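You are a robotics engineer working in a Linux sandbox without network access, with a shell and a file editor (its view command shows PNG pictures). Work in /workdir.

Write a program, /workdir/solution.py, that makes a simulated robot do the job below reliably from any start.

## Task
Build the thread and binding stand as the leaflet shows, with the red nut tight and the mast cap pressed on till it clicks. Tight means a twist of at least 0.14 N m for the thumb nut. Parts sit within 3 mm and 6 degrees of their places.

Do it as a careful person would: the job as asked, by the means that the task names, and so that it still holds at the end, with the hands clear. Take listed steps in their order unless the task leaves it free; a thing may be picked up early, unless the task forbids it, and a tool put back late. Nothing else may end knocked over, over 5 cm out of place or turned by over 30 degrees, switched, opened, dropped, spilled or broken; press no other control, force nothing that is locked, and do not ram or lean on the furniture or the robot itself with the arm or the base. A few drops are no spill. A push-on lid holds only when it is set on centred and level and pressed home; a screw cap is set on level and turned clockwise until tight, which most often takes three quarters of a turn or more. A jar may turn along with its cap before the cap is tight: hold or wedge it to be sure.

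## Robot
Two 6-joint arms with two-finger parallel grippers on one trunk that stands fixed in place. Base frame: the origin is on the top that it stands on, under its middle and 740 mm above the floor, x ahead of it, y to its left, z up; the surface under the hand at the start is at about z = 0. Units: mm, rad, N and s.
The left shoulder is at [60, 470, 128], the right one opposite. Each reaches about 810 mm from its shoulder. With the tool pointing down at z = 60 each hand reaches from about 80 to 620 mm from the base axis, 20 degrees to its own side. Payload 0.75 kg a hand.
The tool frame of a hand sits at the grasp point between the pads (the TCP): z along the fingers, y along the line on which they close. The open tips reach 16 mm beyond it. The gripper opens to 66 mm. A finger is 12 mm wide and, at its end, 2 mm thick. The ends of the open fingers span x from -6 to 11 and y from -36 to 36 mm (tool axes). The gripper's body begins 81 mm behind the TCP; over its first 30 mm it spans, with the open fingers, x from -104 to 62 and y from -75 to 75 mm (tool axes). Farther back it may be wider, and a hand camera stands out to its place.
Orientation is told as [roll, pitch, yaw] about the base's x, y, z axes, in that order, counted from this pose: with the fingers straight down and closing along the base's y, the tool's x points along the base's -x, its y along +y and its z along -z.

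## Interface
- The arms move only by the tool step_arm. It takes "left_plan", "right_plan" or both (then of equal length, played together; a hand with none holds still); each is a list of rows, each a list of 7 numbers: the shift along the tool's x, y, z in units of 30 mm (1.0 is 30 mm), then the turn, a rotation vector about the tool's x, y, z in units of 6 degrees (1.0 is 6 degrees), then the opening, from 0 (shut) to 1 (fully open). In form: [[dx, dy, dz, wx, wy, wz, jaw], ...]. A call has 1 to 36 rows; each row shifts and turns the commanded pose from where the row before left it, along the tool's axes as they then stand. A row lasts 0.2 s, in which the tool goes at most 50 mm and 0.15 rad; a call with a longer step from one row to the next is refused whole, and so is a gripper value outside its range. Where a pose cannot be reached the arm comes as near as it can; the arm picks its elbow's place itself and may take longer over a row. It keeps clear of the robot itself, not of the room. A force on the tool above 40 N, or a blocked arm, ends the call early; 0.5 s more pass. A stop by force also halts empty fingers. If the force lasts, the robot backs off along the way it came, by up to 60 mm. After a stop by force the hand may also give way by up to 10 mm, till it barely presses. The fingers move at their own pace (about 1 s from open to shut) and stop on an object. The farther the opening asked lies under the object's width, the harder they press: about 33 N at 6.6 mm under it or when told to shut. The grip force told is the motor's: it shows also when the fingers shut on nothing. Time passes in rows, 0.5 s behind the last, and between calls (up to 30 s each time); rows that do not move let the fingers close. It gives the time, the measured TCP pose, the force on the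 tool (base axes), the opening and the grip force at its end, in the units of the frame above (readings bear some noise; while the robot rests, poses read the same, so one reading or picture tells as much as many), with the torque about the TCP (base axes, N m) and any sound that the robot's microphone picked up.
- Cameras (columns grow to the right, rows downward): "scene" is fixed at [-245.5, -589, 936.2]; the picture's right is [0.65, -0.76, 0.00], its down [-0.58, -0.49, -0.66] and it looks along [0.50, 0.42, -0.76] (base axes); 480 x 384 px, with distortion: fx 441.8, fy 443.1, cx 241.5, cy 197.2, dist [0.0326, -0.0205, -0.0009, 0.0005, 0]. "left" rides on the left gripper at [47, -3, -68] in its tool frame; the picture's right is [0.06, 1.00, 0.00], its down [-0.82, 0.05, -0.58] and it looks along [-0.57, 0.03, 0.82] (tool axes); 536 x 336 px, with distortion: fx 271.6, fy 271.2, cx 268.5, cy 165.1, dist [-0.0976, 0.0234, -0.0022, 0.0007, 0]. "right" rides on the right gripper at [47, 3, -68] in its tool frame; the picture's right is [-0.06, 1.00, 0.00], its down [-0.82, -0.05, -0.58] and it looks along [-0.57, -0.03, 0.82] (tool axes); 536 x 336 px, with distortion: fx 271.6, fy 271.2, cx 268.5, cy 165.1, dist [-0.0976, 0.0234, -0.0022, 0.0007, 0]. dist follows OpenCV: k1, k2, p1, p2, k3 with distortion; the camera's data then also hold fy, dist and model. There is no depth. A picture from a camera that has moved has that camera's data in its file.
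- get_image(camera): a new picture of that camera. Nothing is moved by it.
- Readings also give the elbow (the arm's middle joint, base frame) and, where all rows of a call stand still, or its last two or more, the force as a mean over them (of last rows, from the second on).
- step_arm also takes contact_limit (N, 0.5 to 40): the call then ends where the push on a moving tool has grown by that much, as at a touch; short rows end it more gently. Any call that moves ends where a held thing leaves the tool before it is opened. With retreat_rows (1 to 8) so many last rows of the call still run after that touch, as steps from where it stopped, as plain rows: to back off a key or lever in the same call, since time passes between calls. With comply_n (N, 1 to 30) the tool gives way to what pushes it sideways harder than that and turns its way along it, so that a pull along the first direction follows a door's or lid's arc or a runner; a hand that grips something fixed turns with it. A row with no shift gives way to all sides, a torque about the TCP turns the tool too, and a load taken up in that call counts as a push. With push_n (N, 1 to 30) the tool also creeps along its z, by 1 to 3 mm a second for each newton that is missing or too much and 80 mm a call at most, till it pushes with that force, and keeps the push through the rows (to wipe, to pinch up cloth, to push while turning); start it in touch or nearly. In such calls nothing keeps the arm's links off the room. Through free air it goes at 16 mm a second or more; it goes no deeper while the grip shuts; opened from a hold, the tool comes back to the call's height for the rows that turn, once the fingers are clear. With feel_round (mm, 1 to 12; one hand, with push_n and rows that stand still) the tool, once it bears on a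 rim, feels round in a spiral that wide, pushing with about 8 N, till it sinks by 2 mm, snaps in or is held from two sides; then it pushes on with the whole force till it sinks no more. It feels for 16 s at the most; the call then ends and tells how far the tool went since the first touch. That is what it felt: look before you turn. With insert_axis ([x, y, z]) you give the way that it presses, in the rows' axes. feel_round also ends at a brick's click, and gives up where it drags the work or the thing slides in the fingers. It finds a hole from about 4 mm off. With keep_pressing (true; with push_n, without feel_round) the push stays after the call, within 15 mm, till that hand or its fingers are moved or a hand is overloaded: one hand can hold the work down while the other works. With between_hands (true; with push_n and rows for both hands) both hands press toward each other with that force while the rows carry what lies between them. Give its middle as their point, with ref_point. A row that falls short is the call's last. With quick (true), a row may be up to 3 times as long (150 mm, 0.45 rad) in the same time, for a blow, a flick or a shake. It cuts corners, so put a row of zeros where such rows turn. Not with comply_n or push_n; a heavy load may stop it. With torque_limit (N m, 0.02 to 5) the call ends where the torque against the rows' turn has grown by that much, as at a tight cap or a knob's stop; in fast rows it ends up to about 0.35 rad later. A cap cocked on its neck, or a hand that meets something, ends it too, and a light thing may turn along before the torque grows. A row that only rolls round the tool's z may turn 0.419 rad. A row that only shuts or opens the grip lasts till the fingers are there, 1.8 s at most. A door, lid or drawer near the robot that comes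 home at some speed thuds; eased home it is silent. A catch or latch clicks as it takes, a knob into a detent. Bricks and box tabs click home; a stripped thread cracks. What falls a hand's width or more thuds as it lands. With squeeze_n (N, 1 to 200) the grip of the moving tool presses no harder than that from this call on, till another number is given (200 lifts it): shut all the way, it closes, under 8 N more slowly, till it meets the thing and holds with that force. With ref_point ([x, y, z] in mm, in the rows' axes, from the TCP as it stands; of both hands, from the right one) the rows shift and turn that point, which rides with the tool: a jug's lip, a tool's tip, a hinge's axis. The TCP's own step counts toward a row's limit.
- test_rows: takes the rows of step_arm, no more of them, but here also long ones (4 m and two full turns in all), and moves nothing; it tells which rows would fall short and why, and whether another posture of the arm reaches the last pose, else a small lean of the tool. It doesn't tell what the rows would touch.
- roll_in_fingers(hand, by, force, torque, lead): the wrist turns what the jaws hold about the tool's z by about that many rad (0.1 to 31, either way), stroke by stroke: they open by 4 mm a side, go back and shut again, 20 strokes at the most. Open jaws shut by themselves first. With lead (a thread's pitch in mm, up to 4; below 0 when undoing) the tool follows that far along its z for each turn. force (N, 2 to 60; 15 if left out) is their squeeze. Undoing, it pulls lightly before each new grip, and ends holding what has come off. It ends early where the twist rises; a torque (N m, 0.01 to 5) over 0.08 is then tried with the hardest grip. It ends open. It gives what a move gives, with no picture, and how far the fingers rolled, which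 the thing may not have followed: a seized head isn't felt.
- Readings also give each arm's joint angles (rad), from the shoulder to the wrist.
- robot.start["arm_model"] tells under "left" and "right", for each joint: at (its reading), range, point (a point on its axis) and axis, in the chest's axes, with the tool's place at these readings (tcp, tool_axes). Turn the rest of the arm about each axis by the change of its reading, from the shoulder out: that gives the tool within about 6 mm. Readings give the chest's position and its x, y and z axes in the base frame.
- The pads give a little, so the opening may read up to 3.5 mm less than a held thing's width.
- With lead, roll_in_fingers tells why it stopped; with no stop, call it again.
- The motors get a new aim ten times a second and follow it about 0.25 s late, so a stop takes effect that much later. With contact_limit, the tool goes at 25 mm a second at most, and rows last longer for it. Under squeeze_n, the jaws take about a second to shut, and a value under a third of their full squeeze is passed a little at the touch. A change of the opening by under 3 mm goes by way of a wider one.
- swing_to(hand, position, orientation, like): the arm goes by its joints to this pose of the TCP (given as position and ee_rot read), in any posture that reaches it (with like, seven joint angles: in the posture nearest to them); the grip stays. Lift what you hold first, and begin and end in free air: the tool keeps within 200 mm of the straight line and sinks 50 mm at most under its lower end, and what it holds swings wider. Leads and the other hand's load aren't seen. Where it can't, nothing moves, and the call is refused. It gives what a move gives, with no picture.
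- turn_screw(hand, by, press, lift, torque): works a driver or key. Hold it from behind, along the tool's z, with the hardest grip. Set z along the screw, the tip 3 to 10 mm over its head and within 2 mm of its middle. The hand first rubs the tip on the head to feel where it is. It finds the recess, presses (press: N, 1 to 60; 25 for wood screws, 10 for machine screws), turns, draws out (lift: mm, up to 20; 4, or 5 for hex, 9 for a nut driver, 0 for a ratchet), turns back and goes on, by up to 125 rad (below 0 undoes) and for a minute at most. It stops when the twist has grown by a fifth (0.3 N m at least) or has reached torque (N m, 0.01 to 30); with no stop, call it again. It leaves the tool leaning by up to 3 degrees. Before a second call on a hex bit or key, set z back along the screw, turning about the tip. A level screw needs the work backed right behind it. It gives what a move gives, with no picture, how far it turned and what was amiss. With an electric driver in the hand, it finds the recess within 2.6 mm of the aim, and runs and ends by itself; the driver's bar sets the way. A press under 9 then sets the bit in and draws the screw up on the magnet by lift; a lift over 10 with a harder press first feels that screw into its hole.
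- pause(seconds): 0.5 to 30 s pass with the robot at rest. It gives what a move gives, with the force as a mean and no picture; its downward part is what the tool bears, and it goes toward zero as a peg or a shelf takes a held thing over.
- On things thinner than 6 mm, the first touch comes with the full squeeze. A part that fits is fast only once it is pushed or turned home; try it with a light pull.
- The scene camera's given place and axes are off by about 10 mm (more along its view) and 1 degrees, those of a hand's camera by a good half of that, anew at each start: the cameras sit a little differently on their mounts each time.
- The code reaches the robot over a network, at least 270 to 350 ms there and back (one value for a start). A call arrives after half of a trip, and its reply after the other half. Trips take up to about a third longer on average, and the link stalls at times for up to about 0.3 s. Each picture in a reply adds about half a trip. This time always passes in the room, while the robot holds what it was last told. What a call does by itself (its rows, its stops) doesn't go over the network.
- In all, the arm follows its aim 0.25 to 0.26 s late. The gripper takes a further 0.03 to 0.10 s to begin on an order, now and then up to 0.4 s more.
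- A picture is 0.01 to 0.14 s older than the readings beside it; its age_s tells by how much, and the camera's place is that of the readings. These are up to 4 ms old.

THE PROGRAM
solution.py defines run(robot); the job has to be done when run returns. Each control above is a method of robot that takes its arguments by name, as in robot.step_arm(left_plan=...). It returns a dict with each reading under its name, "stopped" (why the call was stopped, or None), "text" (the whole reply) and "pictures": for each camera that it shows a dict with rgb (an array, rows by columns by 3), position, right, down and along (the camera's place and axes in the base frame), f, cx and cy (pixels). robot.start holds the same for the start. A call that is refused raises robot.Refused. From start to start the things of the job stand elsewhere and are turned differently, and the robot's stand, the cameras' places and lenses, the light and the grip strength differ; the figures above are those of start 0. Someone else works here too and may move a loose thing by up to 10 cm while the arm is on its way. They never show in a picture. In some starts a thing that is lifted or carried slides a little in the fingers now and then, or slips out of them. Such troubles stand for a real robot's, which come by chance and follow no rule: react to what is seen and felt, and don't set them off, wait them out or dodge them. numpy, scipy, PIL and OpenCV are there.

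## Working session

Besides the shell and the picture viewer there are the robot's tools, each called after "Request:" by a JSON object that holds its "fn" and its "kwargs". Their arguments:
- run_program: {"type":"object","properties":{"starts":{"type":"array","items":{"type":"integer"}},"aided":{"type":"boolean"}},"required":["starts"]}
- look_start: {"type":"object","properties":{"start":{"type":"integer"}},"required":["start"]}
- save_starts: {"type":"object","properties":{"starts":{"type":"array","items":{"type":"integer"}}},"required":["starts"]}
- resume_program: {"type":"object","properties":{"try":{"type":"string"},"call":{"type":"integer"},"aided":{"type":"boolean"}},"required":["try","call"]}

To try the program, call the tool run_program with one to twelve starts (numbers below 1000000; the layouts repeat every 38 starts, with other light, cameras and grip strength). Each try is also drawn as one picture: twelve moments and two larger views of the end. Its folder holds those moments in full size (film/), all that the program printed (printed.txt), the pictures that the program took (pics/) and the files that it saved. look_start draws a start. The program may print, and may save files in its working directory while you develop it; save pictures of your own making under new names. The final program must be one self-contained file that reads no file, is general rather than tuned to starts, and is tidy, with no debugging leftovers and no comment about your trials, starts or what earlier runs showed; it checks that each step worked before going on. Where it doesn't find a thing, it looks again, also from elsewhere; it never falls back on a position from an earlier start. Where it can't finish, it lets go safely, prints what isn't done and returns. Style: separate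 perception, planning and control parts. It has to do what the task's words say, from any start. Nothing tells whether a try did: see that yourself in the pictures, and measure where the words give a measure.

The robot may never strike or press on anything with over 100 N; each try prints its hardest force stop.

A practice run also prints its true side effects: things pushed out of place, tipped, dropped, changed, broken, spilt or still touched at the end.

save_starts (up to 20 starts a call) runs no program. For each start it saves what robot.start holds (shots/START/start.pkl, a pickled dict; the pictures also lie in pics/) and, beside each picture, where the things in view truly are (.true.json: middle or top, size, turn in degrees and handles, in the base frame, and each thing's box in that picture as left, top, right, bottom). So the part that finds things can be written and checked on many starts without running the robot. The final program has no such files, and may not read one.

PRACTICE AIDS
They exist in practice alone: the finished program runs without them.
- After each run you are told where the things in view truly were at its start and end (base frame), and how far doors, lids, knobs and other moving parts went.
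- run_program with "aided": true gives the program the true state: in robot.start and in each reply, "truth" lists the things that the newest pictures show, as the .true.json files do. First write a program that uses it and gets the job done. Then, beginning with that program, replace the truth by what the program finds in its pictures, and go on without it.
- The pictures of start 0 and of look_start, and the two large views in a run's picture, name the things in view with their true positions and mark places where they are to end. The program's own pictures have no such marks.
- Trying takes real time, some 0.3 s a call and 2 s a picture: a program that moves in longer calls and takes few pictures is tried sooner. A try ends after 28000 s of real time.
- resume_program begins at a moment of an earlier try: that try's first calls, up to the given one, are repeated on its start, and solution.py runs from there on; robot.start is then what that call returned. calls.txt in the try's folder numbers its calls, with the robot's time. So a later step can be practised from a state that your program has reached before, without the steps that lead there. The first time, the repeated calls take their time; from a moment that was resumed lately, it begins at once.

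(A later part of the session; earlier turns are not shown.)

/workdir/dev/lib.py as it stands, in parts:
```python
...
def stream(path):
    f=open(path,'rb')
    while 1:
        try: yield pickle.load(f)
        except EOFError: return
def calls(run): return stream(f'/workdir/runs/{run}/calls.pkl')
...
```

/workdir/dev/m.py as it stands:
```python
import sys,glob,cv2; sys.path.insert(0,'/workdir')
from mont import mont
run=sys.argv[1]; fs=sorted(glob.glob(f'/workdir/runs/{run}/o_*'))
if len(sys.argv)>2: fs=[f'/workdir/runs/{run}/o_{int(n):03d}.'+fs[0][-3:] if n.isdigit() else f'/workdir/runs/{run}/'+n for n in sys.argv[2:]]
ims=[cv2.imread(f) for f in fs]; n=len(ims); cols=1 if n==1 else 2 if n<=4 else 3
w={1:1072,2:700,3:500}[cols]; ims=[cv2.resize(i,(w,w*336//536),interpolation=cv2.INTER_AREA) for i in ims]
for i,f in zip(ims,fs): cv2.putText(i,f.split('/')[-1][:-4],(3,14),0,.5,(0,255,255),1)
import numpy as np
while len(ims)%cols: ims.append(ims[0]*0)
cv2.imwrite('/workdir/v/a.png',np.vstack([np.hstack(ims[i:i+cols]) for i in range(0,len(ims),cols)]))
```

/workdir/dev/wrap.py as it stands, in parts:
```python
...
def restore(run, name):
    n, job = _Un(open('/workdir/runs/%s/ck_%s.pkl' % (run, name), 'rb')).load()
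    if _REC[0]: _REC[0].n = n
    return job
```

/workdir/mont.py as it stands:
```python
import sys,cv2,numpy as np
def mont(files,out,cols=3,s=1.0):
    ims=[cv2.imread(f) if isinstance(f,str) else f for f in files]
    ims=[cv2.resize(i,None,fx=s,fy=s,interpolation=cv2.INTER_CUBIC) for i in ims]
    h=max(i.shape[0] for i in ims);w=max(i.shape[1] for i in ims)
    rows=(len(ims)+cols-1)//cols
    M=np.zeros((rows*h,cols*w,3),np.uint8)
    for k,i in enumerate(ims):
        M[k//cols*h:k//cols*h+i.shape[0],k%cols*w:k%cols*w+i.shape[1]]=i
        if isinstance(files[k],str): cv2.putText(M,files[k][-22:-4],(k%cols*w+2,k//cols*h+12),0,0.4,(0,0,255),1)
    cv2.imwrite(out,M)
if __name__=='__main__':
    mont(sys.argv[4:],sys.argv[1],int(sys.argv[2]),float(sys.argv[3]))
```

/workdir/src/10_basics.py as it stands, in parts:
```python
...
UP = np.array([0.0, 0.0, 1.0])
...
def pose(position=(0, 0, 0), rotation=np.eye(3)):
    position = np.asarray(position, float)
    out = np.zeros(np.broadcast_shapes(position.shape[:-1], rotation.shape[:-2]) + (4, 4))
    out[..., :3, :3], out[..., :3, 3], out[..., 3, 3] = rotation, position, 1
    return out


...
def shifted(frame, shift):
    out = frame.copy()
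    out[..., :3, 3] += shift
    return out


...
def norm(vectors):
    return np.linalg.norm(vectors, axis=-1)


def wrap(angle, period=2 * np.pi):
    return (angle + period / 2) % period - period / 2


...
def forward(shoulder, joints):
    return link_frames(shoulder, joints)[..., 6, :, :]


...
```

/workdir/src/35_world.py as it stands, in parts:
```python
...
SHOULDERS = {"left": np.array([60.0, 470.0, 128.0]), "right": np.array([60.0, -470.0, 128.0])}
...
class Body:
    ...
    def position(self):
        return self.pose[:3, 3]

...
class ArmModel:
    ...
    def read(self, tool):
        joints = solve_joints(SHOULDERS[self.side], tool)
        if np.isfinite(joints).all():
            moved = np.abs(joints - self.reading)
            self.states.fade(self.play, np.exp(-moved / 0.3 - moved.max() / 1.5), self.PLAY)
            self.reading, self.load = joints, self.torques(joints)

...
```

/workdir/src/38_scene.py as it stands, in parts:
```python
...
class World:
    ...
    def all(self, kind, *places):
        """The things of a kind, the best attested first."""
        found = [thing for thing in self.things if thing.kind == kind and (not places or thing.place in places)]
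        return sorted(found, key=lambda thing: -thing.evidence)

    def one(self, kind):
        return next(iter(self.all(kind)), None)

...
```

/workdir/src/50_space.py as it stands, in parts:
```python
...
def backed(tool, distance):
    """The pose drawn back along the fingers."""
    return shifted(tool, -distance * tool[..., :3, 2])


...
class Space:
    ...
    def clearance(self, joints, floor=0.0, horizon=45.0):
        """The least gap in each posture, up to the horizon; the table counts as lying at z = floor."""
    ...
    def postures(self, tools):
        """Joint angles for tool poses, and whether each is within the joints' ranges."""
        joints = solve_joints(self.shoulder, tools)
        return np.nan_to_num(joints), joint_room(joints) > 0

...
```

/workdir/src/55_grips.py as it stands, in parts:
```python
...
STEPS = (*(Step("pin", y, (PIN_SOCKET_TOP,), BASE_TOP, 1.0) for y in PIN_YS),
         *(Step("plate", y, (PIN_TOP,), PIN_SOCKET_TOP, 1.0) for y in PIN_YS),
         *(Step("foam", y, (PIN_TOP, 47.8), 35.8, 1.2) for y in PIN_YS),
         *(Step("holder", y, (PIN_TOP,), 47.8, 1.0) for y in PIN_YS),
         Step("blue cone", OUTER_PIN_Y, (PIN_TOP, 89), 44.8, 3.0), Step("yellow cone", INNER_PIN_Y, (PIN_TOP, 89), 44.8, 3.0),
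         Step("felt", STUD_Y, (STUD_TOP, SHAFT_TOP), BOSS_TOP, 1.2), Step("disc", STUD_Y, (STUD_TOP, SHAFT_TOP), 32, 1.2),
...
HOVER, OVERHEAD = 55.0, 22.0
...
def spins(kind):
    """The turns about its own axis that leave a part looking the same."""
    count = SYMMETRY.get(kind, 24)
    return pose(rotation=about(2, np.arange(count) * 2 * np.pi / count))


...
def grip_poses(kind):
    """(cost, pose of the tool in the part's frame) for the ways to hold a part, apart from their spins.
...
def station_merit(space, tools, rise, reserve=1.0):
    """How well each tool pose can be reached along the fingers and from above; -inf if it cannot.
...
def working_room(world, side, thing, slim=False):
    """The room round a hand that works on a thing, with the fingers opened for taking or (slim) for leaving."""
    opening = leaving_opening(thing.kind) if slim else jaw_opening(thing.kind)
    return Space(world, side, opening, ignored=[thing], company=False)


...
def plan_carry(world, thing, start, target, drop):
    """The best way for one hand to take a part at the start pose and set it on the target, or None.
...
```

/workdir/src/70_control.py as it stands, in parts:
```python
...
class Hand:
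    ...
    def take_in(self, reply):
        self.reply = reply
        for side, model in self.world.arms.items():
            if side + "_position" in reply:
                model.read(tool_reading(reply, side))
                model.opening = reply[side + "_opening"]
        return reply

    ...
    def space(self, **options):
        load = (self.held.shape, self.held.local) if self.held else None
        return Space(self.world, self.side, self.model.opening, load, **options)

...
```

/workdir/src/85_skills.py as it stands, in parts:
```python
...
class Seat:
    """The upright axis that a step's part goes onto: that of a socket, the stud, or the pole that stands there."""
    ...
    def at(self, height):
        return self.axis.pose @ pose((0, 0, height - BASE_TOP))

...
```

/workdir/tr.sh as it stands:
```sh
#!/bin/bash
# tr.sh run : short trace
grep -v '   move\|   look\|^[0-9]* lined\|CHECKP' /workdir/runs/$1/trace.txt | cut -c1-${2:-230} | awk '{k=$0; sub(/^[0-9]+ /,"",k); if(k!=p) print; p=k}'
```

Request:
{"fn": "run_program", "kwargs": {"starts": [0,3,13,5,9,1,4,7]}}

```text
start 0: the program ran to its end; ended at 209 s after 104 calls; force stops 0; side effects: none; picture: runs/019_start0/film.png
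truly, at the start (base frame, mm): spool pin middle [405.0, 90.0, 56.0], turned -90.0 degrees; cone plate middle [97.0, 271.0, 8.0], turned -28.0 degrees; foam ring middle [257.0, 233.0, 5.0], turned 45.0 degrees; cone holder middle [455.0, -18.0, 21.0], turned -1.0 degrees; blue thread cone middle [193.0, 402.0, 60.0], turned -123.0 degrees; spool pin middle [405.0, 42.0, 56.0], turned -90.0 degrees; cone plate middle [384.0, 232.0, 8.0], turned -84.0 degrees; foam ring middle [142.0, -346.0, 5.0], turned -144.0 degrees; cone holder middle [180.0, -156.0, 21.0], turned 46.0 degrees; yellow thread cone middle [412.0, 426.0, 60.0], turned 166.0 degrees; felt brake ring middle [396.0, -587.0, 4.0], turned -97.0 degrees; reel disc middle [290.0, -339.0, 8.0], turned -173.0 degrees; reel disc middle [447.0, -414.0, 8.0], turned 89.0 degrees; small binding roll middle [283.0, -488.0, 11.0], turned -80.0 degrees; brass collar middle [399.0, -286.0, 6.0], turned 160.0 degrees; square mast middle [405.0, 138.0, 129.0], turned -90.0 degrees
truly, at the end (base frame, mm): spool pin middle [290.0, -27.0, 65.0], turned -30.0 degrees; cone plate middle [97.0, 271.0, 8.0], turned -28.0 degrees; foam ring middle [257.0, 233.0, 5.0], turned 45.0 degrees; cone holder middle [455.0, -18.0, 21.0], turned -1.0 degrees; blue thread cone middle [193.0, 402.0, 60.0], turned -123.0 degrees; spool pin middle [290.0, 97.0, 65.0], turned -91.0 degrees; cone plate middle [384.0, 232.0, 8.0], turned -84.0 degrees; foam ring middle [142.0, -346.0, 5.0], turned -144.0 degrees; cone holder middle [180.0, -156.0, 21.0], turned 46.0 degrees; yellow thread cone middle [412.0, 426.0, 60.0], turned 166.0 degrees; felt brake ring middle [396.0, -587.0, 4.0], turned -97.0 degrees; reel disc middle [290.0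, -339.0, 8.0], turned -173.0 degrees; reel disc middle [447.0, -414.0, 8.0], turned 89.0 degrees; small binding roll middle [283.0, -488.0, 11.0], turned -80.0 degrees; brass collar middle [399.0, -286.0, 6.0], turned 160.0 degrees; square mast middle [405.0, 138.0, 129.0], turned -90.0 degrees
crash NoWay('the left hand finds no free way')

start 3: the program ran to its end; ended at 575 s after 298 calls; force stops 1, the hardest at 40 N; side effects: none; picture: runs/019_start3/film.png
truly, at the start (base frame, mm): spool pin middle [450.0, -39.0, 56.0], turned -87.0 degrees; cone plate middle [323.0, 114.0, 8.0], turned -87.0 degrees; foam ring middle [220.0, 273.0, 5.0], turned 176.0 degrees; cone holder middle [190.0, -460.0, 21.0], turned -42.0 degrees; blue thread cone middle [344.0, 299.0, 60.0], turned -100.0 degrees; spool pin middle [452.0, -87.0, 56.0], turned -87.0 degrees; cone plate middle [451.0, 160.0, 8.0], turned -104.0 degrees; foam ring middle [203.0, -49.0, 5.0], turned 122.0 degrees; cone holder middle [523.0, -240.0, 21.0], turned -92.0 degrees; yellow thread cone middle [566.0, 78.0, 60.0], turned 160.0 degrees; felt brake ring middle [456.0, -705.0, 4.0], turned 139.0 degrees; reel disc middle [303.0, -440.0, 8.0], turned -88.0 degrees; reel disc middle [485.0, -465.0, 8.0], turned -88.0 degrees; small binding roll middle [329.0, -660.0, 11.0], turned 46.0 degrees; brass collar middle [491.0, -574.0, 6.0], turned -129.0 degrees; square mast middle [447.0, 9.0, 129.0], turned -87.0 degrees
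truly, at the end (base frame, mm): spool pin middle [341.0, -127.0, 65.0], turned 19.0 degrees; cone plate middle [341.0, -127.0, 41.0], turned -114.0 degrees; foam ring middle [341.0, -125.0, 41.0], turned 65.0 degrees; cone holder middle [190.0, -460.0, 21.0], turned -42.0 degrees; blue thread cone middle [344.0, 299.0, 60.0], turned -100.0 degrees; spool pin middle [341.0, -3.0, 65.0], turned -73.0 degrees; cone plate middle [340.0, -3.0, 41.0], turned -118.0 degrees; foam ring middle [341.0, -4.0, 41.0], turned 168.0 degrees; cone holder middle [341.0, -3.0, 69.0], turned -61.0 degrees; yellow thread cone middle [566.0, 78.0, 60.0], turned 160.0 degrees; felt brake ring middle [456.0, -705.0, 4.0], turned 139.0 degrees; reel disc middle [303.0, -440.0, 8.0], turned -88.0 degrees; reel disc middle [485.0, -465.0, 8.0], turned -88.0 degrees; small binding roll middle [329.0, -660.0, 11.0], turned 46.0 degrees; brass collar middle [491.0, -574.0, 6.0], turned -129.0 degrees; square mast middle [447.0, 10.0, 129.0], turned -87.0 degrees
crash Refused('it found no way there; nothing moved')

start 13: the program ran to its end; ended at 217 s after 112 calls; force stops 0; side effects: none; picture: runs/019_start13/film.png
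truly, at the start (base frame, mm): spool pin middle [487.0, 261.0, 56.0], turned -78.0 degrees; cone plate middle [644.0, 464.0, 8.0], turned 108.0 degrees; foam ring middle [123.0, 221.0, 5.0], turned -150.0 degrees; cone holder middle [492.0, -71.0, 21.0], turned 18.0 degrees; blue thread cone middle [246.0, 529.0, 60.0], turned 39.0 degrees; spool pin middle [497.0, 214.0, 56.0], turned -78.0 degrees; cone plate middle [410.0, 421.0, 8.0], turned -83.0 degrees; foam ring middle [218.0, 163.0, 5.0], turned 18.0 degrees; cone holder middle [149.0, -77.0, 21.0], turned 83.0 degrees; yellow thread cone middle [227.0, 382.0, 60.0], turned -3.0 degrees; felt brake ring middle [417.0, -351.0, 4.0], turned 112.0 degrees; reel disc middle [172.0, -263.0, 8.0], turned -69.0 degrees; reel disc middle [454.0, -187.0, 8.0], turned 93.0 degrees; small binding roll middle [514.0, -410.0, 11.0], turned -178.0 degrees; brass collar middle [497.0, 139.0, 6.0], turned 47.0 degrees; square mast middle [478.0, 308.0, 129.0], turned -78.0 degrees
truly, at the end (base frame, mm): spool pin middle [487.0, 261.0, 56.0], turned -78.0 degrees; cone plate middle [644.0, 464.0, 8.0], turned 108.0 degrees; foam ring middle [123.0, 221.0, 5.0], turned -150.0 degrees; cone holder middle [492.0, -71.0, 21.0], turned 18.0 degrees; blue thread cone middle [246.0, 529.0, 60.0], turned 39.0 degrees; spool pin middle [497.0, 214.0, 56.0], turned -78.0 degrees; cone plate middle [410.0, 421.0, 8.0], turned -83.0 degrees; foam ring middle [218.0, 163.0, 5.0], turned 18.0 degrees; yellow thread cone middle [227.0, 382.0, 60.0], turned -3.0 degrees; reel disc middle [172.0, -263.0, 8.0], turned -69.0 degrees; reel disc middle [340.0, -20.0, 40.0], turned 124.0 degrees; small binding roll middle [514.0,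 -410.0, 11.0], turned -178.0 degrees; brass collar middle [497.0, 139.0, 6.0], turned 47.0 degrees; square mast middle [478.0, 308.0, 129.0], turned -78.0 degrees; guide arm middle [450.0, 74.0, 6.0], turned -87.0 degrees; thumb nut middle [502.0, 29.0, 8.0], turned 17.0 degrees
crash Setback('the roll is out of reach')

start 5: the program ran to its end; ended at 216 s after 113 calls; force stops 0; side effects: none; picture: runs/019_start5/film.png
truly, at the start (base frame, mm): spool pin middle [461.0, 108.0, 56.0], turned -99.0 degrees; cone plate middle [392.0, 335.0, 8.0], turned 56.0 degrees; foam ring middle [195.0, 57.0, 5.0], turned -82.0 degrees; cone holder middle [279.0, -297.0, 21.0], turned 177.0 degrees; blue thread cone middle [517.0, 264.0, 60.0], turned -152.0 degrees; spool pin middle [454.0, 61.0, 56.0], turned -99.0 degrees; cone plate middle [190.0, 187.0, 8.0], turned 5.0 degrees; foam ring middle [91.0, -83.0, 5.0], turned 76.0 degrees; cone holder middle [140.0, -215.0, 21.0], turned 31.0 degrees; yellow thread cone middle [217.0, 378.0, 60.0], turned -124.0 degrees; felt brake ring middle [495.0, -304.0, 4.0], turned -168.0 degrees; reel disc middle [328.0, -411.0, 8.0], turned 105.0 degrees; reel disc middle [496.0, -435.0, 8.0], turned -177.0 degrees; small binding roll middle [509.0, -595.0, 11.0], turned 20.0 degrees; brass collar middle [450.0, -129.0, 6.0], turned 0.0 degrees; square mast middle [469.0, 155.0, 129.0], turned -99.0 degrees
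truly, at the end (base frame, mm): spool pin middle [461.0, 108.0, 56.0], turned -99.0 degrees; cone plate middle [392.0, 335.0, 8.0], turned 56.0 degrees; foam ring middle [195.0, 57.0, 5.0], turned -82.0 degrees; cone holder middle [279.0, -297.0, 21.0], turned 177.0 degrees; blue thread cone middle [517.0, 264.0, 60.0], turned -152.0 degrees; spool pin middle [454.0, 61.0, 56.0], turned -99.0 degrees; cone plate middle [190.0, 187.0, 8.0], turned 5.0 degrees; foam ring middle [91.0, -83.0, 5.0], turned 76.0 degrees; cone holder middle [140.0, -215.0, 21.0], turned 31.0 degrees; yellow thread cone middle [217.0, 378.0, 60.0], turned -124.0 degrees; reel disc middle [328.0, -411.0, 8.0], turned 105.0 degrees; reel disc middle [340.0, -170.0, 40.0], turned -132.0 degrees; small binding roll middle [509.0, -595.0, 11.0], turned 20.0 degrees; brass collar middle [450.0, -129.0, 6.0], turned 0.0 degrees; square mast middle [469.0, 155.0, 129.0], turned -99.0 degrees; guide arm middle [496.0, -82.0, 6.0], turned -175.0 degrees
crash Setback('the roll is out of reach')

start 9: the program ran to its end; ended at 226 s after 116 calls; force stops 0; side effects: none; picture: runs/019_start9/film.png
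truly, at the start (base frame, mm): spool pin middle [475.0, 245.0, 56.0], turned -90.0 degrees; cone plate middle [332.0, 387.0, 8.0], turned -176.0 degrees; foam ring middle [85.0, 167.0, 5.0], turned -144.0 degrees; cone holder middle [224.0, 364.0, 21.0], turned 167.0 degrees; blue thread cone middle [604.0, 226.0, 60.0], turned -169.0 degrees; spool pin middle [475.0, 197.0, 56.0], turned -90.0 degrees; cone plate middle [448.0, 393.0, 8.0], turned -83.0 degrees; foam ring middle [91.0, -53.0, 5.0], turned -170.0 degrees; cone holder middle [128.0, 18.0, 21.0], turned -5.0 degrees; yellow thread cone middle [496.0, 561.0, 60.0], turned -5.0 degrees; reel disc middle [288.0, -221.0, 8.0], turned -97.0 degrees; reel disc middle [448.0, -232.0, 8.0], turned -98.0 degrees; small binding roll middle [376.0, -374.0, 11.0], turned 171.0 degrees; brass collar middle [542.0, 44.0, 6.0], turned 179.0 degrees; square mast middle [475.0, 293.0, 129.0], turned -90.0 degrees; guide arm middle [452.0, 78.0, 6.0], turned -99.0 degrees
truly, at the end (base frame, mm): spool pin middle [475.0, 245.0, 56.0], turned -90.0 degrees; cone plate middle [332.0, 387.0, 8.0], turned -176.0 degrees; foam ring middle [85.0, 167.0, 5.0], turned -144.0 degrees; blue thread cone middle [604.0, 226.0, 60.0], turned -169.0 degrees; spool pin middle [475.0, 197.0, 56.0], turned -90.0 degrees; cone plate middle [448.0, 393.0, 8.0], turned -83.0 degrees; foam ring middle [91.0, -53.0, 5.0], turned -170.0 degrees; cone holder middle [128.0, 18.0, 21.0], turned -5.0 degrees; yellow thread cone middle [496.0, 561.0, 60.0], turned -5.0 degrees; reel disc middle [288.0, -221.0, 8.0], turned -97.0 degrees; reel disc middle [340.0, -19.0, 40.0], turned -68.0 degrees; small binding roll middle [376.0, -374.0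, 11.0], turned 171.0 degrees; brass collar middle [542.0, 44.0, 6.0], turned 179.0 degrees; square mast middle [475.0, 293.0, 129.0], turned -90.0 degrees; guide arm middle [452.0, 78.0, 6.0], turned -99.0 degrees; thumb nut middle [447.0, -63.0, 8.0], turned 74.0 degrees
crash Setback('the roll is out of reach')

start 1: the program ran to its end; ended at 510 s after 292 calls; force stops 0; side effects: none; picture: runs/019_start1/film.png
truly, at the start (base frame, mm): spool pin middle [475.0, 157.0, 56.0], turned -90.0 degrees; cone plate middle [199.0, 207.0, 8.0], turned -62.0 degrees; foam ring middle [167.0, -69.0, 5.0], turned 126.0 degrees; cone holder middle [100.0, -251.0, 21.0], turned -26.0 degrees; blue thread cone middle [363.0, 306.0, 60.0], turned -101.0 degrees; spool pin middle [475.0, 109.0, 56.0], turned -90.0 degrees; cone plate middle [358.0, 431.0, 8.0], turned 152.0 degrees; foam ring middle [169.0, 97.0, 5.0], turned 176.0 degrees; cone holder middle [173.0, -223.0, 21.0], turned -172.0 degrees; yellow thread cone middle [533.0, 294.0, 60.0], turned -173.0 degrees; felt brake ring middle [137.0, -362.0, 4.0], turned -28.0 degrees; reel disc middle [328.0, -285.0, 8.0], turned -90.0 degrees; reel disc middle [494.0, -284.0, 8.0], turned -89.0 degrees; small binding roll middle [368.0, -579.0, 11.0], turned 175.0 degrees; brass collar middle [398.0, -435.0, 6.0], turned -168.0 degrees; square mast middle [475.0, 205.0, 129.0], turned -90.0 degrees
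truly, at the end (base frame, mm): spool pin middle [475.0, 157.0, 56.0], turned -90.0 degrees; cone plate middle [199.0, 207.0, 8.0], turned -62.0 degrees; foam ring middle [167.0, -69.0, 5.0], turned 126.0 degrees; cone holder middle [100.0, -251.0, 21.0], turned -26.0 degrees; blue thread cone middle [363.0, 306.0, 60.0], turned -101.0 degrees; spool pin middle [475.0, 109.0, 56.0], turned -90.0 degrees; cone plate middle [358.0, 431.0, 8.0], turned 152.0 degrees; foam ring middle [169.0, 97.0, 5.0], turned 176.0 degrees; cone holder middle [173.0, -223.0, 21.0], turned -172.0 degrees; yellow thread cone middle [533.0, 294.0, 60.0], turned -173.0 degrees; felt brake ring middle [137.0, -362.0, 4.0], turned -28.0 degrees; reel disc middle [328.0, -285.0, 8.0], turned -90.0 degrees; reel disc middle [494.0, -284.0, 8.0], turned -89.0 degrees; small binding roll middle [368.0, -579.0, 11.0], turned 175.0 degrees; brass collar middle [398.0, -435.0, 6.0], turned -168.0 degrees; square mast middle [340.0, 85.0, 138.0], turned -180.0 degrees

start 4: the program ran to its end; ended at 1023 s after 587 calls; force stops 0; side effects: none; picture: runs/019_start4/film.png
truly, at the start (base frame, mm): spool pin middle [451.0, 102.0, 56.0], turned -85.0 degrees; cone plate middle [470.0, 472.0, 8.0], turned 32.0 degrees; cone holder middle [126.0, -314.0, 21.0], turned -67.0 degrees; blue thread cone middle [274.0, 460.0, 60.0], turned -5.0 degrees; spool pin middle [455.0, 54.0, 56.0], turned -85.0 degrees; cone plate middle [448.0, 265.0, 8.0], turned -78.0 degrees; foam ring middle [291.0, 257.0, 5.0], turned -27.0 degrees; cone holder middle [88.0, -88.0, 21.0], turned -59.0 degrees; yellow thread cone middle [574.0, 138.0, 60.0], turned -123.0 degrees; felt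 brake ring middle [557.0, -446.0, 4.0], turned -10.0 degrees; reel disc middle [324.0, -339.0, 8.0], turned -86.0 degrees; reel disc middle [500.0, -336.0, 8.0], turned -82.0 degrees; small binding roll middle [303.0, -568.0, 11.0], turned -96.0 degrees; brass collar middle [164.0, -74.0, 6.0], turned 119.0 degrees; square mast middle [447.0, 150.0, 129.0], turned -85.0 degrees; guide arm middle [228.0, 69.0, 6.0], turned -107.0 degrees
truly, at the end (base frame, mm): spool pin middle [451.0, 102.0, 56.0], turned -85.0 degrees; cone plate middle [470.0, 472.0, 8.0], turned 32.0 degrees; foam ring middle [98.0, 294.0, 5.0], turned -75.0 degrees; cone holder middle [126.0, -314.0, 21.0], turned -67.0 degrees; blue thread cone middle [274.0, 460.0, 60.0], turned -5.0 degrees; spool pin middle [455.0, 54.0, 56.0], turned -85.0 degrees; cone plate middle [448.0, 265.0, 8.0], turned -78.0 degrees; foam ring middle [291.0, 257.0, 5.0], turned -27.0 degrees; cone holder middle [88.0, -88.0, 21.0], turned -59.0 degrees; yellow thread cone middle [574.0, 138.0, 60.0], turned -123.0 degrees; reel disc middle [324.0, -339.0, 8.0], turned -86.0 degrees; reel disc middle [500.0, -336.0, 8.0], turned -82.0 degrees; small binding roll middle [303.0, -568.0, 11.0], turned -96.0 degrees; brass collar middle [164.0, -74.0, 6.0], turned 119.0 degrees; square mast middle [340.0, 35.0, 138.0], turned -180.0 degrees; guide arm middle [340.0, 35.0, 246.0], turned -90.0 degrees

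start 7: the program ran to its end; ended at 294 s after 152 calls; force stops 0; side effects: none; picture: runs/019_start7/film.png
truly, at the start (base frame, mm): spool pin middle [491.0, 129.0, 56.0], turned -65.0 degrees; cone plate middle [70.0, 181.0, 8.0], turned 25.0 degrees; foam ring middle [185.0, 90.0, 5.0], turned 3.0 degrees; cone holder middle [108.0, 14.0, 21.0], turned -154.0 degrees; blue thread cone middle [648.0, 227.0, 60.0], turned -150.0 degrees; spool pin middle [511.0, 86.0, 56.0], turned -65.0 degrees; cone plate middle [318.0, 296.0, 8.0], turned 151.0 degrees; foam ring middle [183.0, 2.0, 5.0], turned 0.0 degrees; cone holder middle [115.0, -72.0, 21.0], turned 175.0 degrees; yellow thread cone middle [321.0, 461.0, 60.0], turned -172.0 degrees; felt brake ring middle [536.0, -528.0, 4.0], turned -147.0 degrees; reel disc middle [337.0, -304.0, 8.0], turned 11.0 degrees; reel disc middle [495.0, -295.0, 8.0], turned -90.0 degrees; small binding roll middle [301.0, -468.0, 11.0], turned 96.0 degrees; brass collar middle [218.0, -69.0, 6.0], turned 113.0 degrees; square mast middle [471.0, 173.0, 129.0], turned -65.0 degrees
truly, at the end (base frame, mm): spool pin middle [491.0, 129.0, 56.0], turned -65.0 degrees; cone plate middle [70.0, 181.0, 8.0], turned 25.0 degrees; foam ring middle [185.0, 90.0, 5.0], turned 3.0 degrees; cone holder middle [108.0, 14.0, 21.0], turned -154.0 degrees; blue thread cone middle [648.0, 227.0, 60.0], turned -150.0 degrees; spool pin middle [511.0, 86.0, 56.0], turned -65.0 degrees; cone plate middle [318.0, 296.0, 8.0], turned 151.0 degrees; foam ring middle [183.0, 2.0, 5.0], turned 0.0 degrees; cone holder middle [115.0, -72.0, 21.0], turned 175.0 degrees; yellow thread cone middle [321.0, 461.0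, 60.0], turned -172.0 degrees; felt brake ring middle [536.0, -528.0, 4.0], turned -147.0 degrees; reel disc middle [337.0, -304.0, 8.0], turned 11.0 degrees; reel disc middle [495.0, -295.0, 8.0], turned -90.0 degrees; small binding roll middle [301.0, -468.0, 11.0], turned 96.0 degrees; brass collar middle [218.0, -69.0, 6.0], turned 113.0 degrees; square mast middle [340.0, 85.0, 138.0], turned -89.0 degrees
```

```bash
cd /workdir; for s in 0 3 13 5 9; do echo "--- $s"; ./tr.sh 019_start$s 200 | grep -v "^ *File\|^    \|=====" | head -50; done
```

```text
--- 0
42 start 0 [np.float64(756.0), np.float64(-748.0)] [('socket', [0.0, 0.0]), ('mast socket', [0.0]), ('stud', [0.0]), ('rack', [np.float64(7.7)]), ('leaflet', [0.0]), ('pin', [np.float64(4.7), np.float
42 carry left -1.52 [409.45  39.02   6.  ] 55.5 0.0 False
70 down pin [ 0.96 -0.58 15.1 ] [-0.01 -0.16] 8.5
73 placed pin True [  0.13 145.05  15.  ] [ 0.01 -0.05]
73 carry right -3.026 [410.4   87.17   6.  ] 67.659 39.794 False
100 down pin [ 1.26  0.4  14.94] [-0.55  1.12] 9.9
103 placed pin True [-0.09 20.78 15.12] [ 0.06 -0.06]
103 carry left -1.436 [389.99 230.35  -0.01] 21.0 0.0 False
104 SETBACK the left hand finds no free way
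104 carry left -1.436 [389.99 230.35  -0.01] 21.0 0.0 False
104 SETBACK the left hand finds no free way
104 carry left -1.436 [389.99 230.35  -0.01] 21.0 0.0 False
104 SETBACK the left hand finds no free way
104 carry left -1.436 [389.99 230.35  -0.01] 21.0 0.0 False
104 SETBACK the left hand finds no free way
104 carry left -1.436 [389.99 230.35  -0.01] 21.0 0.0 False
104 SETBACK the left hand finds no free way
104 carry left -1.436 [389.99 230.35  -0.01] 21.0 0.0 False
104 SETBACK the left hand finds no free way
104 carry left -1.436 [389.99 230.35  -0.01] 21.0 0.0 False
104 SETBACK the left hand finds no free way
104 carry left -1.436 [389.99 230.35  -0.01] 21.0 0.0 False
104 SETBACK the left hand finds no free way
104 CRASH Traceback (most recent call last):
sol.NoWay: the left hand finds no free way

--- 3
42 start 3 [np.float64(800.0), np.float64(-840.0)] [('socket', [0.0, 0.0]), ('mast socket', [0.0]), ('stud', [0.0]), ('rack', [np.float64(5.9)]), ('leaflet', [0.0]), ('pin', [np.float64(5.5), np.float
42 carry right -1.722 [449.31 -86.04   6.  ] 57.301 14.923 False
65 down pin [-1.08  1.33 33.24] [ 0.14 -0.49] 6.2
74 down pin [ 0.18  0.14 15.56] [-0.1   0.12] 7.8
77 placed pin True [  0.06 144.89  15.11] [0.2  0.09]
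77 carry right -3.12 [447.11 -37.93   6.01] 57.923 29.845 False
102 down pin [ 0.39 -0.12 15.71] [ 0.11 -0.27] 8.8
105 placed pin True [ 0.1  20.7  15.08] [-0.12 -0.01]
105 carry left -1.731 [447.67 161.45  -0.  ] 22.327 9.948 False
135 down plate [ 0.54 -0.17 33.25] [-0.93  1.45] 9.4
138 placed plate True [  0.15 145.1   33.69] [-1.45  0.67]
138 carry right -2.615 [319.14 114.81  -0.01] 23.143 19.897 False
169 down plate [ 1.7   0.04 33.06] [ 0.37 -0.29] 9.4
172 placed plate True [ 0.31 20.94 33.94] [ 0.93 -0.59]
172 carry left -2.598 [200.02 -49.39  -0.  ] 18.827 9.948 False
207 down foam [ 0.26 -1.05 36.23] [-0.46  0.31] 15.1
210 placed foam True [  0.06 144.89  35.77] [-0.24  0.08]
210 carry left -3.839 [215.29 274.1   -0.  ] 19.923 29.845 False
244 down foam [ 1.49 -1.81 46.58] [-0.2  -1.49] 9.8
251 down foam [ 0.9   0.1  36.26] [-0.17  0.16] 7.7
254 placed foam True [ 0.34 20.75 37.14] [-0.07  0.03]
254 carry right -1.644 [ 521.69 -239.86    0.  ] 32.827 9.948 False
285 down holder [ 2.41  2.74 48.05] [-0.57  0.37] 11.8
288 placed holder True [  0.52 144.71  47.61] [ 0.17 -0.07]
288 carry right -2.835 [ 188.67 -462.1     0.  ] 31.5 0.0 False
297   TEXT stopped in row 3 (right hand): the force on the tool passed its limit at 40 N (the readings are from after the stop); the commanded pose is now the measured one 
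298 REFUSED swing_to it found no way there; nothing moved
298 CRASH Traceback (most recent call last):
Refused: it found no way there; nothing moved

--- 13
42 start 13 [np.float64(812.0), np.float64(-596.0)] [('socket', [0.0, 0.0]), ('mast socket', [0.0]), ('stud', [0.0]), ('rack', [np.float64(5.3)]), ('leaflet', [0.0]), ('pin', [np.float64(3.9), np.floa
42 carry right -1.492 [ 420.52 -347.84    0.  ] 17.5 0.0 False
76 down felt [ 0.36 -0.09 24.1 ] [-0.26  0.22] 10.4
79 placed felt True [   0.   -122.8    23.86] [-0.03  0.01]
79 carry right -1.545 [ 456.   -183.68   -0.01] 22.0 0.0 False
109 down disc [ 0.64 -0.1  30.84] [0.14 0.02] 11.6
112 placed disc True [   0.04 -122.7    31.18] [0.23 0.03]
112 SETBACK the roll is out of reach
112 CRASH Traceback (most recent call last):
sol.Setback: the roll is out of reach

--- 5
42 start 5 [np.float64(796.0), np.float64(-740.0)] [('socket', [0.0, 0.0]), ('mast socket', [0.0]), ('stud', [0.0]), ('rack', [np.float64(5.2)]), ('leaflet', [0.0]), ('pin', [np.float64(4.8), np.float
42 carry right -1.365 [ 489.43 -306.82    0.  ] 17.5 0.0 False
75 down felt [ 0.15  0.21 24.27] [-0.37 -0.28] 9.7
78 placed felt True [   0.2  -122.23   24.14] [0.28 0.02]
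78 carry right -1.371 [ 489.38 -437.11   -0.  ] 22.0 0.0 False
110 down disc [ 0.47 -0.62 31.35] [0.05 0.22] 7.8
113 placed disc True [   0.16 -122.73   31.53] [ 0.2  -0.07]
113 SETBACK the roll is out of reach
113 CRASH Traceback (most recent call last):
sol.Setback: the roll is out of reach

--- 9
42 start 9 [np.float64(800.0), np.float64(-596.0)] [('socket', [0.0, 0.0]), ('mast socket', [0.0]), ('stud', [0.0]), ('rack', [np.float64(4.9)]), ('leaflet', [0.0]), ('pin', [np.float64(3.6), np.float
42 carry right -1.475 [ 491.09 -367.65   -0.  ] 17.5 0.0 False
78 down felt [-0.34  0.07 23.89] [-0.07  0.35] 11.1
81 placed felt True [   0.09 -122.51   23.94] [0.02 0.08]
81 carry right -1.497 [ 445.99 -238.61   -0.01] 22.0 0.0 False
113 down disc [ 0.3   0.01 31.57] [-0.05 -0.07] 8.6
116 placed disc True [   0.12 -122.65   31.44] [-0.06 -0.45]
116 SETBACK the roll is out of reach
116 CRASH Traceback (most recent call last):
sol.Setback: the roll is out of reach
```

```bash
cd /workdir && for s in 1 4 7; do echo "--- $s"; ./tr.sh 019_start$s 160 | grep -v "^ *File\|^    \|=====" | awk 'NR<22 || /placed|SETB|carry|TEXT/'; done
```

```text
--- 1
42 start 1 [np.float64(804.0), np.float64(-688.0)] [('socket', [0.0, 0.0]), ('mast socket', [0.0]), ('stud', [0.0]), ('rack', [np.float64(6.1)]), ('leaflet', [0
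42 carry left -1.496 [472.46 203.24   6.  ] 186.827 9.948 False
69 down mast [ 2.58 -0.23 14.48] [-0.64 -0.07] 8.0
72 placed mast True [ 0.18 82.57 14.86] [ 0.11 -0.06]
72 carry right -3.869 [481.77 -79.81  -0.  ] 19.858 49.742 False
99 down guide [ -1.41   0.31 240.79] [-0.16 -1.2 ] 5.8
102 placed guide True [  0.85  82.74 240.48] [ 0.88 -0.19]
102 carry right -3.599 [ 411.14 -379.57    0.  ] 21.659 39.794 False
123 down cap [ -1.58   0.2  261.75] [ 0.1  -0.01] 5.7
127 down cap [ -0.71   0.03 259.37] [0.17 0.33] 5.9
131 down cap [ -0.06  -0.13 260.78] [0.07 0.3 ] 6.3
135 down cap [  0.46   0.09 261.63] [-0.02  0.05] 7.2
147 down cap [ -0.01   0.91 262.22] [-0.3  -0.01] 6.8
151 down cap [  1.41  -0.33 262.29] [-0.54 -0.39] 6.6
159 down cap [ -0.13  -0.34 261.73] [-0.03 -0.26] 6.0
163 down cap [  0.09   0.02 259.8 ] [-0.29  0.03] 6.6
167 down cap [ -0.79   0.17 260.77] [-0.14 -0.1 ] 6.6
173 down cap [ -0.7    0.2  260.73] [-0.14 -0.2 ] 6.3
181 down cap [  0.7   -0.5  259.64] [-0.15  0.15] 6.2
185 down cap [ -0.07   0.32 260.87] [-0.04  0.12] 5.6
189 down cap [ -0.68  -0.06 261.16] [-0.25  0.1 ] 5.8
292 placed cap True [  0.92  82.19 253.76] [-0.03  0.13]
--- 4
42 start 4 [np.float64(808.0), np.float64(-736.0)] [('socket', [0.0, 0.0]), ('mast socket', [0.0]), ('stud', [0.0]), ('rack', [np.float64(7.3)]), ('leaflet', [0
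42 carry left -1.65 [450.95 157.48   6.  ] 186.827 9.948 False
73 down mast [ 0.43 -0.23 14.78] [-0.27  0.3 ] 7.0
76 placed mast True [ 0.13 82.73 14.98] [-0.26 -0.05]
76 carry left -2.769 [232.17  74.64   0.  ] 20.643 19.897 False
99 down guide [  1.19   0.6  260.58] [-0.47 -0.05] 7.2
103 down guide [  0.02  -0.   261.81] [-0.21  0.35] 6.5
109 down guide [ -0.81  -0.47 261.29] [0.03 0.03] 6.5
113 down guide [  0.7    0.16 261.49] [-0.48  0.34] 6.8
123 down guide [ -0.35  -0.06 259.6 ] [ 0.12 -0.08] 6.3
129 down guide [  0.39   0.3  260.5 ] [-0.08  0.09] 7.1
133 down guide [ -0.35  -0.53 259.01] [0.07 0.  ] 5.9
137 down guide [  0.62  -0.57 260.35] [-0.13  0.08] 7.7
143 down guide [ -0.14   0.53 260.31] [-0.07 -0.2 ] 6.3
149 down guide [ -1.14   0.38 258.05] [0.   0.09] 7.0
162 down guide [  0.79   1.23 262.74] [-0.06 -0.25] 6.2
166 down guide [  0.03  -0.05 261.66] [-0.09  0.1 ] 7.2
171 down guide [  0.17  -0.57 259.99] [0.12 0.06] 5.8
175 down guide [  0.39   1.21 259.47] [ 0.03 -0.29] 6.2
179 down guide [ -0.09  -0.64 261.76] [0.2  0.02] 6.7
183 down guide [ -1.51   1.77 259.81] [-0.1   0.09] 5.7
279 SETBACK the guide does not slip on
289 carry left -2.707 [169.54  60.99  -0.  ] 20.643 19.897 False
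345 placed guide True [  0.7   82.99 240.44] [ 0.41 -0.34]
345 carry right -3.164 [ 464.76 -213.61    0.01] 21.923 29.845 False
542 SETBACK the cap does not slip on
553 carry left -2.692 [108.05   0.6    0.  ] 21.643 19.897 False
587 placed cap True [  0.55  83.2  254.26] [ 0.   -0.16]
--- 7
42 start 7 [np.float64(796.0), np.float64(-696.0)] [('socket', [0.0, 0.0]), ('mast socket', [0.0]), ('stud', [0.0]), ('rack', [np.float64(2.5)]), ('leaflet', [0
42 carry left -1.476 [463.9  164.83   6.  ] 186.827 9.948 False
67 down mast [ 0.65 -2.21 43.59] [-0.34  0.47] 6.6
80 down mast [ 1.66 -0.14 15.12] [-0.67  0.25] 7.9
83 placed mast True [ 0.51 82.79 14.89] [0.37 0.2 ]
83 carry right -4.704 [474.15 -53.65  -0.01] 20.659 39.794 False
109 down guide [ -0.25  -1.45 254.51] [ 0.21 -0.04] 5.9
113 down guide [ -0.35  -1.19 253.57] [-0.4  -1.16] 7.9
121 down guide [ -1.16  -0.51 241.04] [-0.23 -0.92] 6.6
124 placed guide True [ -0.26  83.32 240.72] [-0.14  0.49]
124 carry left -2.649 [ 193.14 -162.77    0.  ] 21.923 29.845 False
149 down cap [  0.59   1.1  254.76] [-0.32  0.06] 7.7
152 placed cap True [  0.55  83.4  254.79] [ 0.02 -0.19]
```

```bash
cd /workdir && awk '$1>=84 && $1<=113' runs/019_start4/trace.txt | cut -c1-170; echo; awk '$1>=288' runs/019_start3/trace.txt | cut -c1-200 | head -20
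```

```text
84    move left 5 err [-0.56  0.9  -1.38] F [0.4, -1.1, -6.8] 19.4
85    look left 4 failed [] [] guide [ 5.9  -0.02 18.2 ] [-20.06   0.04]
86    move left 16 err [-1.78  1.29 -1.74] F [-8.2, 10.8, -8.6] 19.4
87    look left 6 failed [] [] guide [ 6.2  -0.01 21.38] [-20.13   0.19]
88    move left 2 err [-0.35 -0.17  1.82] F [9.0, -11.7, 7.2] 19.4
89    move right 15 err [ 0.35 -0.34 -2.39] F [-0.7, -1.9, 1.2] 66.1
90    look right 5 failed [] [] guide [ 5.87  0.02 21.98] [-20.02   0.28]
90 lined [-1.48 -0.62 15.43] [-0.35  0.32]
91    move right 14 err [1.78 0.64 1.17] F [-7.0, -4.6, -4.7] 66.1
92    look right 5 failed [] [] guide [ 4.95 -0.03 23.1 ] [-19.72   0.44]
92 lined [-1.88 -1.71 15.5 ] [-0.38  0.69]
93    move left 5 err [ 0.19 -0.77  3.46] F [6.0, -5.7, 2.3] 19.4
94    move left 3 err [-1.03 -2.25 -1.68] F [-8.9, 9.7, -8.5] 19.4
95    move left 4 err [-0.94 -1.66 -0.2 ] F [9.4, -14.0, 7.0] 19.4
96    move left 3 err [ 0.36 -1.02 -2.33] F [-8.4, 9.2, -8.8] 19.4
97    move left 4 err [ 2.16 -0.52 -0.19] F [10.7, -12.9, 7.1] 19.4
98    move left 2 err [ 1.05  0.42 -0.28] F [10.1, -12.4, 7.2] 19.4
99    look right 5 failed [] [] guide [ 5.06 -0.01 23.02] [-19.67   0.23]
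99 down guide [  1.19   0.6  260.58] [-0.47 -0.05] 7.2
100    move left 4 err [ 0.25 -0.35 -3.53] F [-8.6, 10.1, -7.8] 19.4
101    move left 4 err [-0.35  0.57 -0.37] F [9.3, -13.1, 7.8] 19.4
102    move left 2 err [0.45 0.01 0.85] F [10.5, -11.9, 6.5] 19.4
103    look right 5 failed [] [] guide [ 5.15 -0.01 22.97] [-19.66   0.1 ]
103 down guide [  0.02  -0.   261.81] [-0.21  0.35] 6.5
104    move left 3 err [ 0.65 -1.28 -2.56] F [-8.8, 10.5, -8.5] 19.4
105    move left 4 err [ 1.47 -0.32 -1.13] F [11.4, -12.5, 5.7] 19.4
106    move left 3 err [-0.19 -0.81 -2.19] F [-8.1, 11.1, -8.6] 19.4
107    move left 4 err [-0.88  0.23 -0.7 ] F [9.6, -13.6, 8.2] 19.4
108    move left 2 err [-0.57 -0.45 -0.01] F [10.2, -12.7, 6.5] 19.4
109    look right 5 failed [] [] guide [ 5.21 -0.01 22.93] [-19.68   0.09]
109 down guide [ -0.81  -0.47 261.29] [0.03 0.03] 6.5
110    move left 4 err [ 0.24 -1.45 -2.12] F [-8.7, 10.7, -9.1] 19.4
111    move left 4 err [-0.55 -0.13 -0.44] F [10.2, -12.8, 7.9] 19.4
112    move left 2 err [-0.35 -0.4   0.33] F [8.7, -11.8, 6.8] 19.4
113    look right 5 failed [] [] guide [ 5.33  0.01 22.86] [-19.51   0.03]
113 down guide [  0.7    0.16 261.49] [-0.48  0.34] 6.8

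288    look left 13 failed [] []
288 placed holder True [  0.52 144.71  47.61] [ 0.17 -0.07]
288 CHECKPOINT 7 cpu 106.102
288 ===== 7 holder
288 carry right -2.835 [ 188.67 -462.1     0.  ] 31.5 0.0 False
289    move left 23 err [-1.1  -0.92 -0.59] F [6.7, -2.3, 3.4] 65.9
290    move right 23 err [-0.25  0.35 -0.44] F [4.4, 0.7, 1.9] 43.5
291    look right 4 failed [] []
292    move right 4 err [-0.38 -0.32 15.  ] F [0.1, 0.5, 3.1] 43.5
293    look right 3 failed [] []
294    move right 8 err [-4.19 -0.54 35.91] F [4.1, -0.6, -5.7] 43.1
295    move right 4 err [-3.42 -1.83 36.3 ] F [0.1, 0.3, 3.4] 43.6
296    move right 12 err [-7.35 -2.43 60.79] F [0.0, 0.4, 2.8] 43.6
297   TEXT stopped in row 3 (right hand): the force on the tool passed its limit at 40 N (the readings are from after the stop); the commanded pose is now the measured one 
298 REFUSED swing_to it found no way there; nothing moved
298 CRASH Traceback (most recent call last):
  File "solution.py", line 2166, in run
    note('=====',i,STEPS[i].kind); job.carry_out(STEPS[i]); job.done=i+1; checkpoint(job,str(job.done))
                                   ~~~~~~~~~~~~~^^^^^^^^^^
  File "solution.py", line 2080, in carry_out
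```

```bash
cd /workdir && ls runs/019_start3/o_29* ; python dev/m.py 019_start3 283 285 288 291 293 297 2>/dev/null || python dev/m.py 019_start3 285 288 291 293
```

```text
runs/019_start3/o_291.jpg
runs/019_start3/o_293.jpg
```

```bash
cd /workdir && cat > /tmp/a.py <<'E'
exec(open('/workdir/dev/lib.py').read())
for n,nm,k,r in calls('019_start3'):
    if 290<=n<=298 and 'right_position' in r:
        print(n,nm,r['right_position'],r['right_ee_rot'],r['right_joint angles'],r['right_ft_force'],[l for l in r['text'].split('\n') if l.split(':')[0] not in r])
M=list(stream('runs/019_start3/moves.pkl'))
for m in M[-5:]: print(m[2][-1],forward(SHOULDERS['right'],m[2][-1])[:3,3])
E
python /tmp/a.py | cut -c1-420; python dev/m.py 019_start3 291 293
```

```text
290 step_arm [192.4, -466.3, 85.6] [-0.047, -0.019, -0.218] [0.103, -0.698, 0.0, 2.648, -0.054, 1.189, 0.342] [4.4, 0.7, 1.9] []
292 step_arm [193.8, -466.4, 66.9] [-0.042, -0.028, -0.218] [0.101, -0.66, 0.0, 2.698, -0.054, 1.093, 0.344] [0.1, 0.5, 3.1] []
294 step_arm [190.7, -466.7, 68.2] [-0.049, -0.012, -0.209] [0.103, -0.661, 0.0, 2.695, -0.056, 1.114, 0.335] [4.1, -0.6, -5.7] []
295 step_arm [191.1, -468.4, 84.4] [-0.056, -0.007, -0.221] [0.094, -0.691, 0.0, 2.649, -0.059, 1.196, 0.339] [0.1, 0.3, 3.4] []
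296 step_arm [187.0, -469.3, 92.7] [-0.065, 0.017, -0.23] [0.093, -0.7, 0.0, 2.625, -0.058, 1.255, 0.34] [0.0, 0.4, 2.8] []
297 step_arm [185.9, -468.7, 99.3] [-0.064, 0.031, -0.232] [0.091, -0.702, 0.0, 2.602, -0.052, 1.293, 0.337] [1.0, 1.0, 2.7] []
[ 0.09 -0.71  2.65  0.    1.21  0.36] [ 188.27 -458.01   87.41]
[ 0.09 -0.63  2.74  0.    1.03  0.35] [ 188.4  -458.06   52.39]
[ 0.09 -0.56  2.78  0.    0.92  0.35] [ 188.46 -458.04   32.41]
[ 0.09 -0.62  2.75  0.    1.01  0.35] [ 188.46 -458.04   48.41]
[ 0.09 -0.56  2.78  0.    0.92  0.35] [ 188.46 -458.04   32.41]
```

View /workdir/v/a.png

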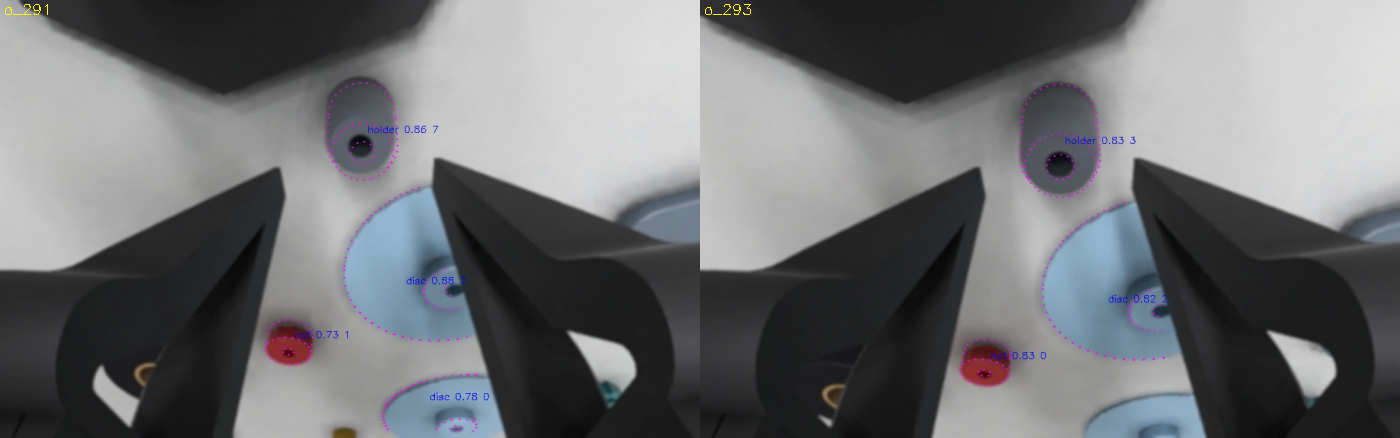

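```bash
cd /workdir && grep -A14 CRASH runs/019_start0/trace.txt | grep -v "^    [ ~^]*$" | tail -12 | cut -c1-150; cat > /tmp/a.py <<'E'
exec(open('/workdir/dev/lib.py').read()); exec(open('/workdir/dev/wrap.py').read()); note=print
job=restore('019_start0','2'); w=job.world; h=job.hands['left']
for n,nm,k,r in calls('019_start0'):
    if n==104: h.take_in(r)
print([(t.kind,t.position.round().tolist(),round(t.evidence,1)) for t in w.things if t.position[1]>100])
seat=Seat(w,STEPS[2]); th=min(w.all('plate'),key=lambda t:norm(t.position-(390,230,0)))
c=plan_carry(w,th,th.pose,seat.at(32.8),seat.drop); sp=h.space(); goal,ok=sp.postures(backed(th.pose@c.grip,HOVER))
print(goal,ok,h.model.joints,h.pose[:3,3],sp.clearance(np.array([h.model.joints,goal])), h.model.opening,job.hands['right'].pose[:3,3])
E
python /tmp/a.py
cat > /tmp/b.py <<'E'
exec(open('/workdir/dev/lib.py').read()); exec(open('/workdir/dev/wrap.py').read()); note=print
job=restore('019_start5','12'); w=job.world; seat=Seat(w,STEPS[12]); th=w.one('roll'); print(th.position)
sp=working_room(w,'right',th,True)
for cost,g in grip_poses('roll'):
    T=seat.at(36)@spins('roll')@g
    for dz in (0,3,6,9):
        q,ok=sp.postures(shifted(T,dz*UP)); print(round(cost,2),dz,sp.clearance(q[ok],floor=-30).max().round(1),end=' | ')
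    q,ok=sp.postures(backed(shifted(T,6*UP),27)); print(sp.clearance(q[ok],floor=-30).max().round(1), station_merit(working_room(w,'right',th),th.pose@spins('roll')@g,25).max())
E
python /tmp/b.py
```

```text
104 CRASH Traceback (most recent call last):
  File "solution.py", line 2166, in run
    note('=====',i,STEPS[i].kind); job.carry_out(STEPS[i]); job.done=i+1; checkpoint(job,str(job.done))
  File "solution.py", line 2088, in carry_out
    raise trouble
  File "solution.py", line 2080, in carry_out
    return self.mount(step)
  File "solution.py", line 2053, in mount
    hand = next((hand for hand in self.hands.values() if hand.held), None) or self.fetch(seat)
  File "solution.py", line 2045, in fetch
    take(hand, carry.thing, carry.grip)
[('foam', [263.0, 232.0, 0.0], np.float64(25.6)), ('plate', [390.0, 230.0, -0.0], np.float64(30.2)), ('blue cone', [200.0, 402.0, 0.0], np.float64(11.6)), ('plate', [103.0, 271.0, -0.0], np.float64(13.3)), ('yellow cone', [419.0, 425.0, 0.0], np.float64(15.6)), ('rack', [411.0, 135.0, 0.0], np.float64(14.6)), ('mast', [411.0, 135.0, 6.0], np.float64(10.2))]
[-0.64  0.27  1.73 -0.    1.14 -0.11] True [-1.58  0.87  0.91  0.81  1.63 -1.9 ] [204.26 -49.92  79.3 ] [45.   27.36] 65.8 [ 286.62 -429.93  299.56]
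[ 503.44 -597.6     0.  ]
0.0 0 -0.0 | 0.0 3 0.7 | 0.0 6 0.8 | 0.0 9 0.8 | 10.6 -0.6352229072153235
0.0 0 -0.0 | 0.0 3 0.7 | 0.0 6 0.8 | 0.0 9 0.8 | 10.6 -0.475948555459186
0.26 0 0.6 | 0.26 3 0.8 | 0.26 6 0.9 | 0.26 9 1.0 | 10.9 -0.5335692131639924
0.26 0 0.6 | 0.26 3 0.8 | 0.26 6 0.9 | 0.26 9 1.0 | 10.9 -0.5038133860842114
0.52 0 0.8 | 0.52 3 0.8 | 0.52 6 0.8 | 0.52 9 1.7 | 12.5 -0.6870016039508007
0.52 0 0.8 | 0.52 3 0.8 | 0.52 6 0.8 | 0.52 9 1.7 | 12.5 -0.6887008590676906
1.39 0 1.2 | 1.39 3 1.3 | 1.39 6 1.3 | 1.39 9 1.5 | 11.8 -0.8340441037717936
1.39 0 1.2 | 1.39 3 1.3 | 1.39 6 1.3 | 1.39 9 1.5 | 11.8 -0.5695080057204563
```

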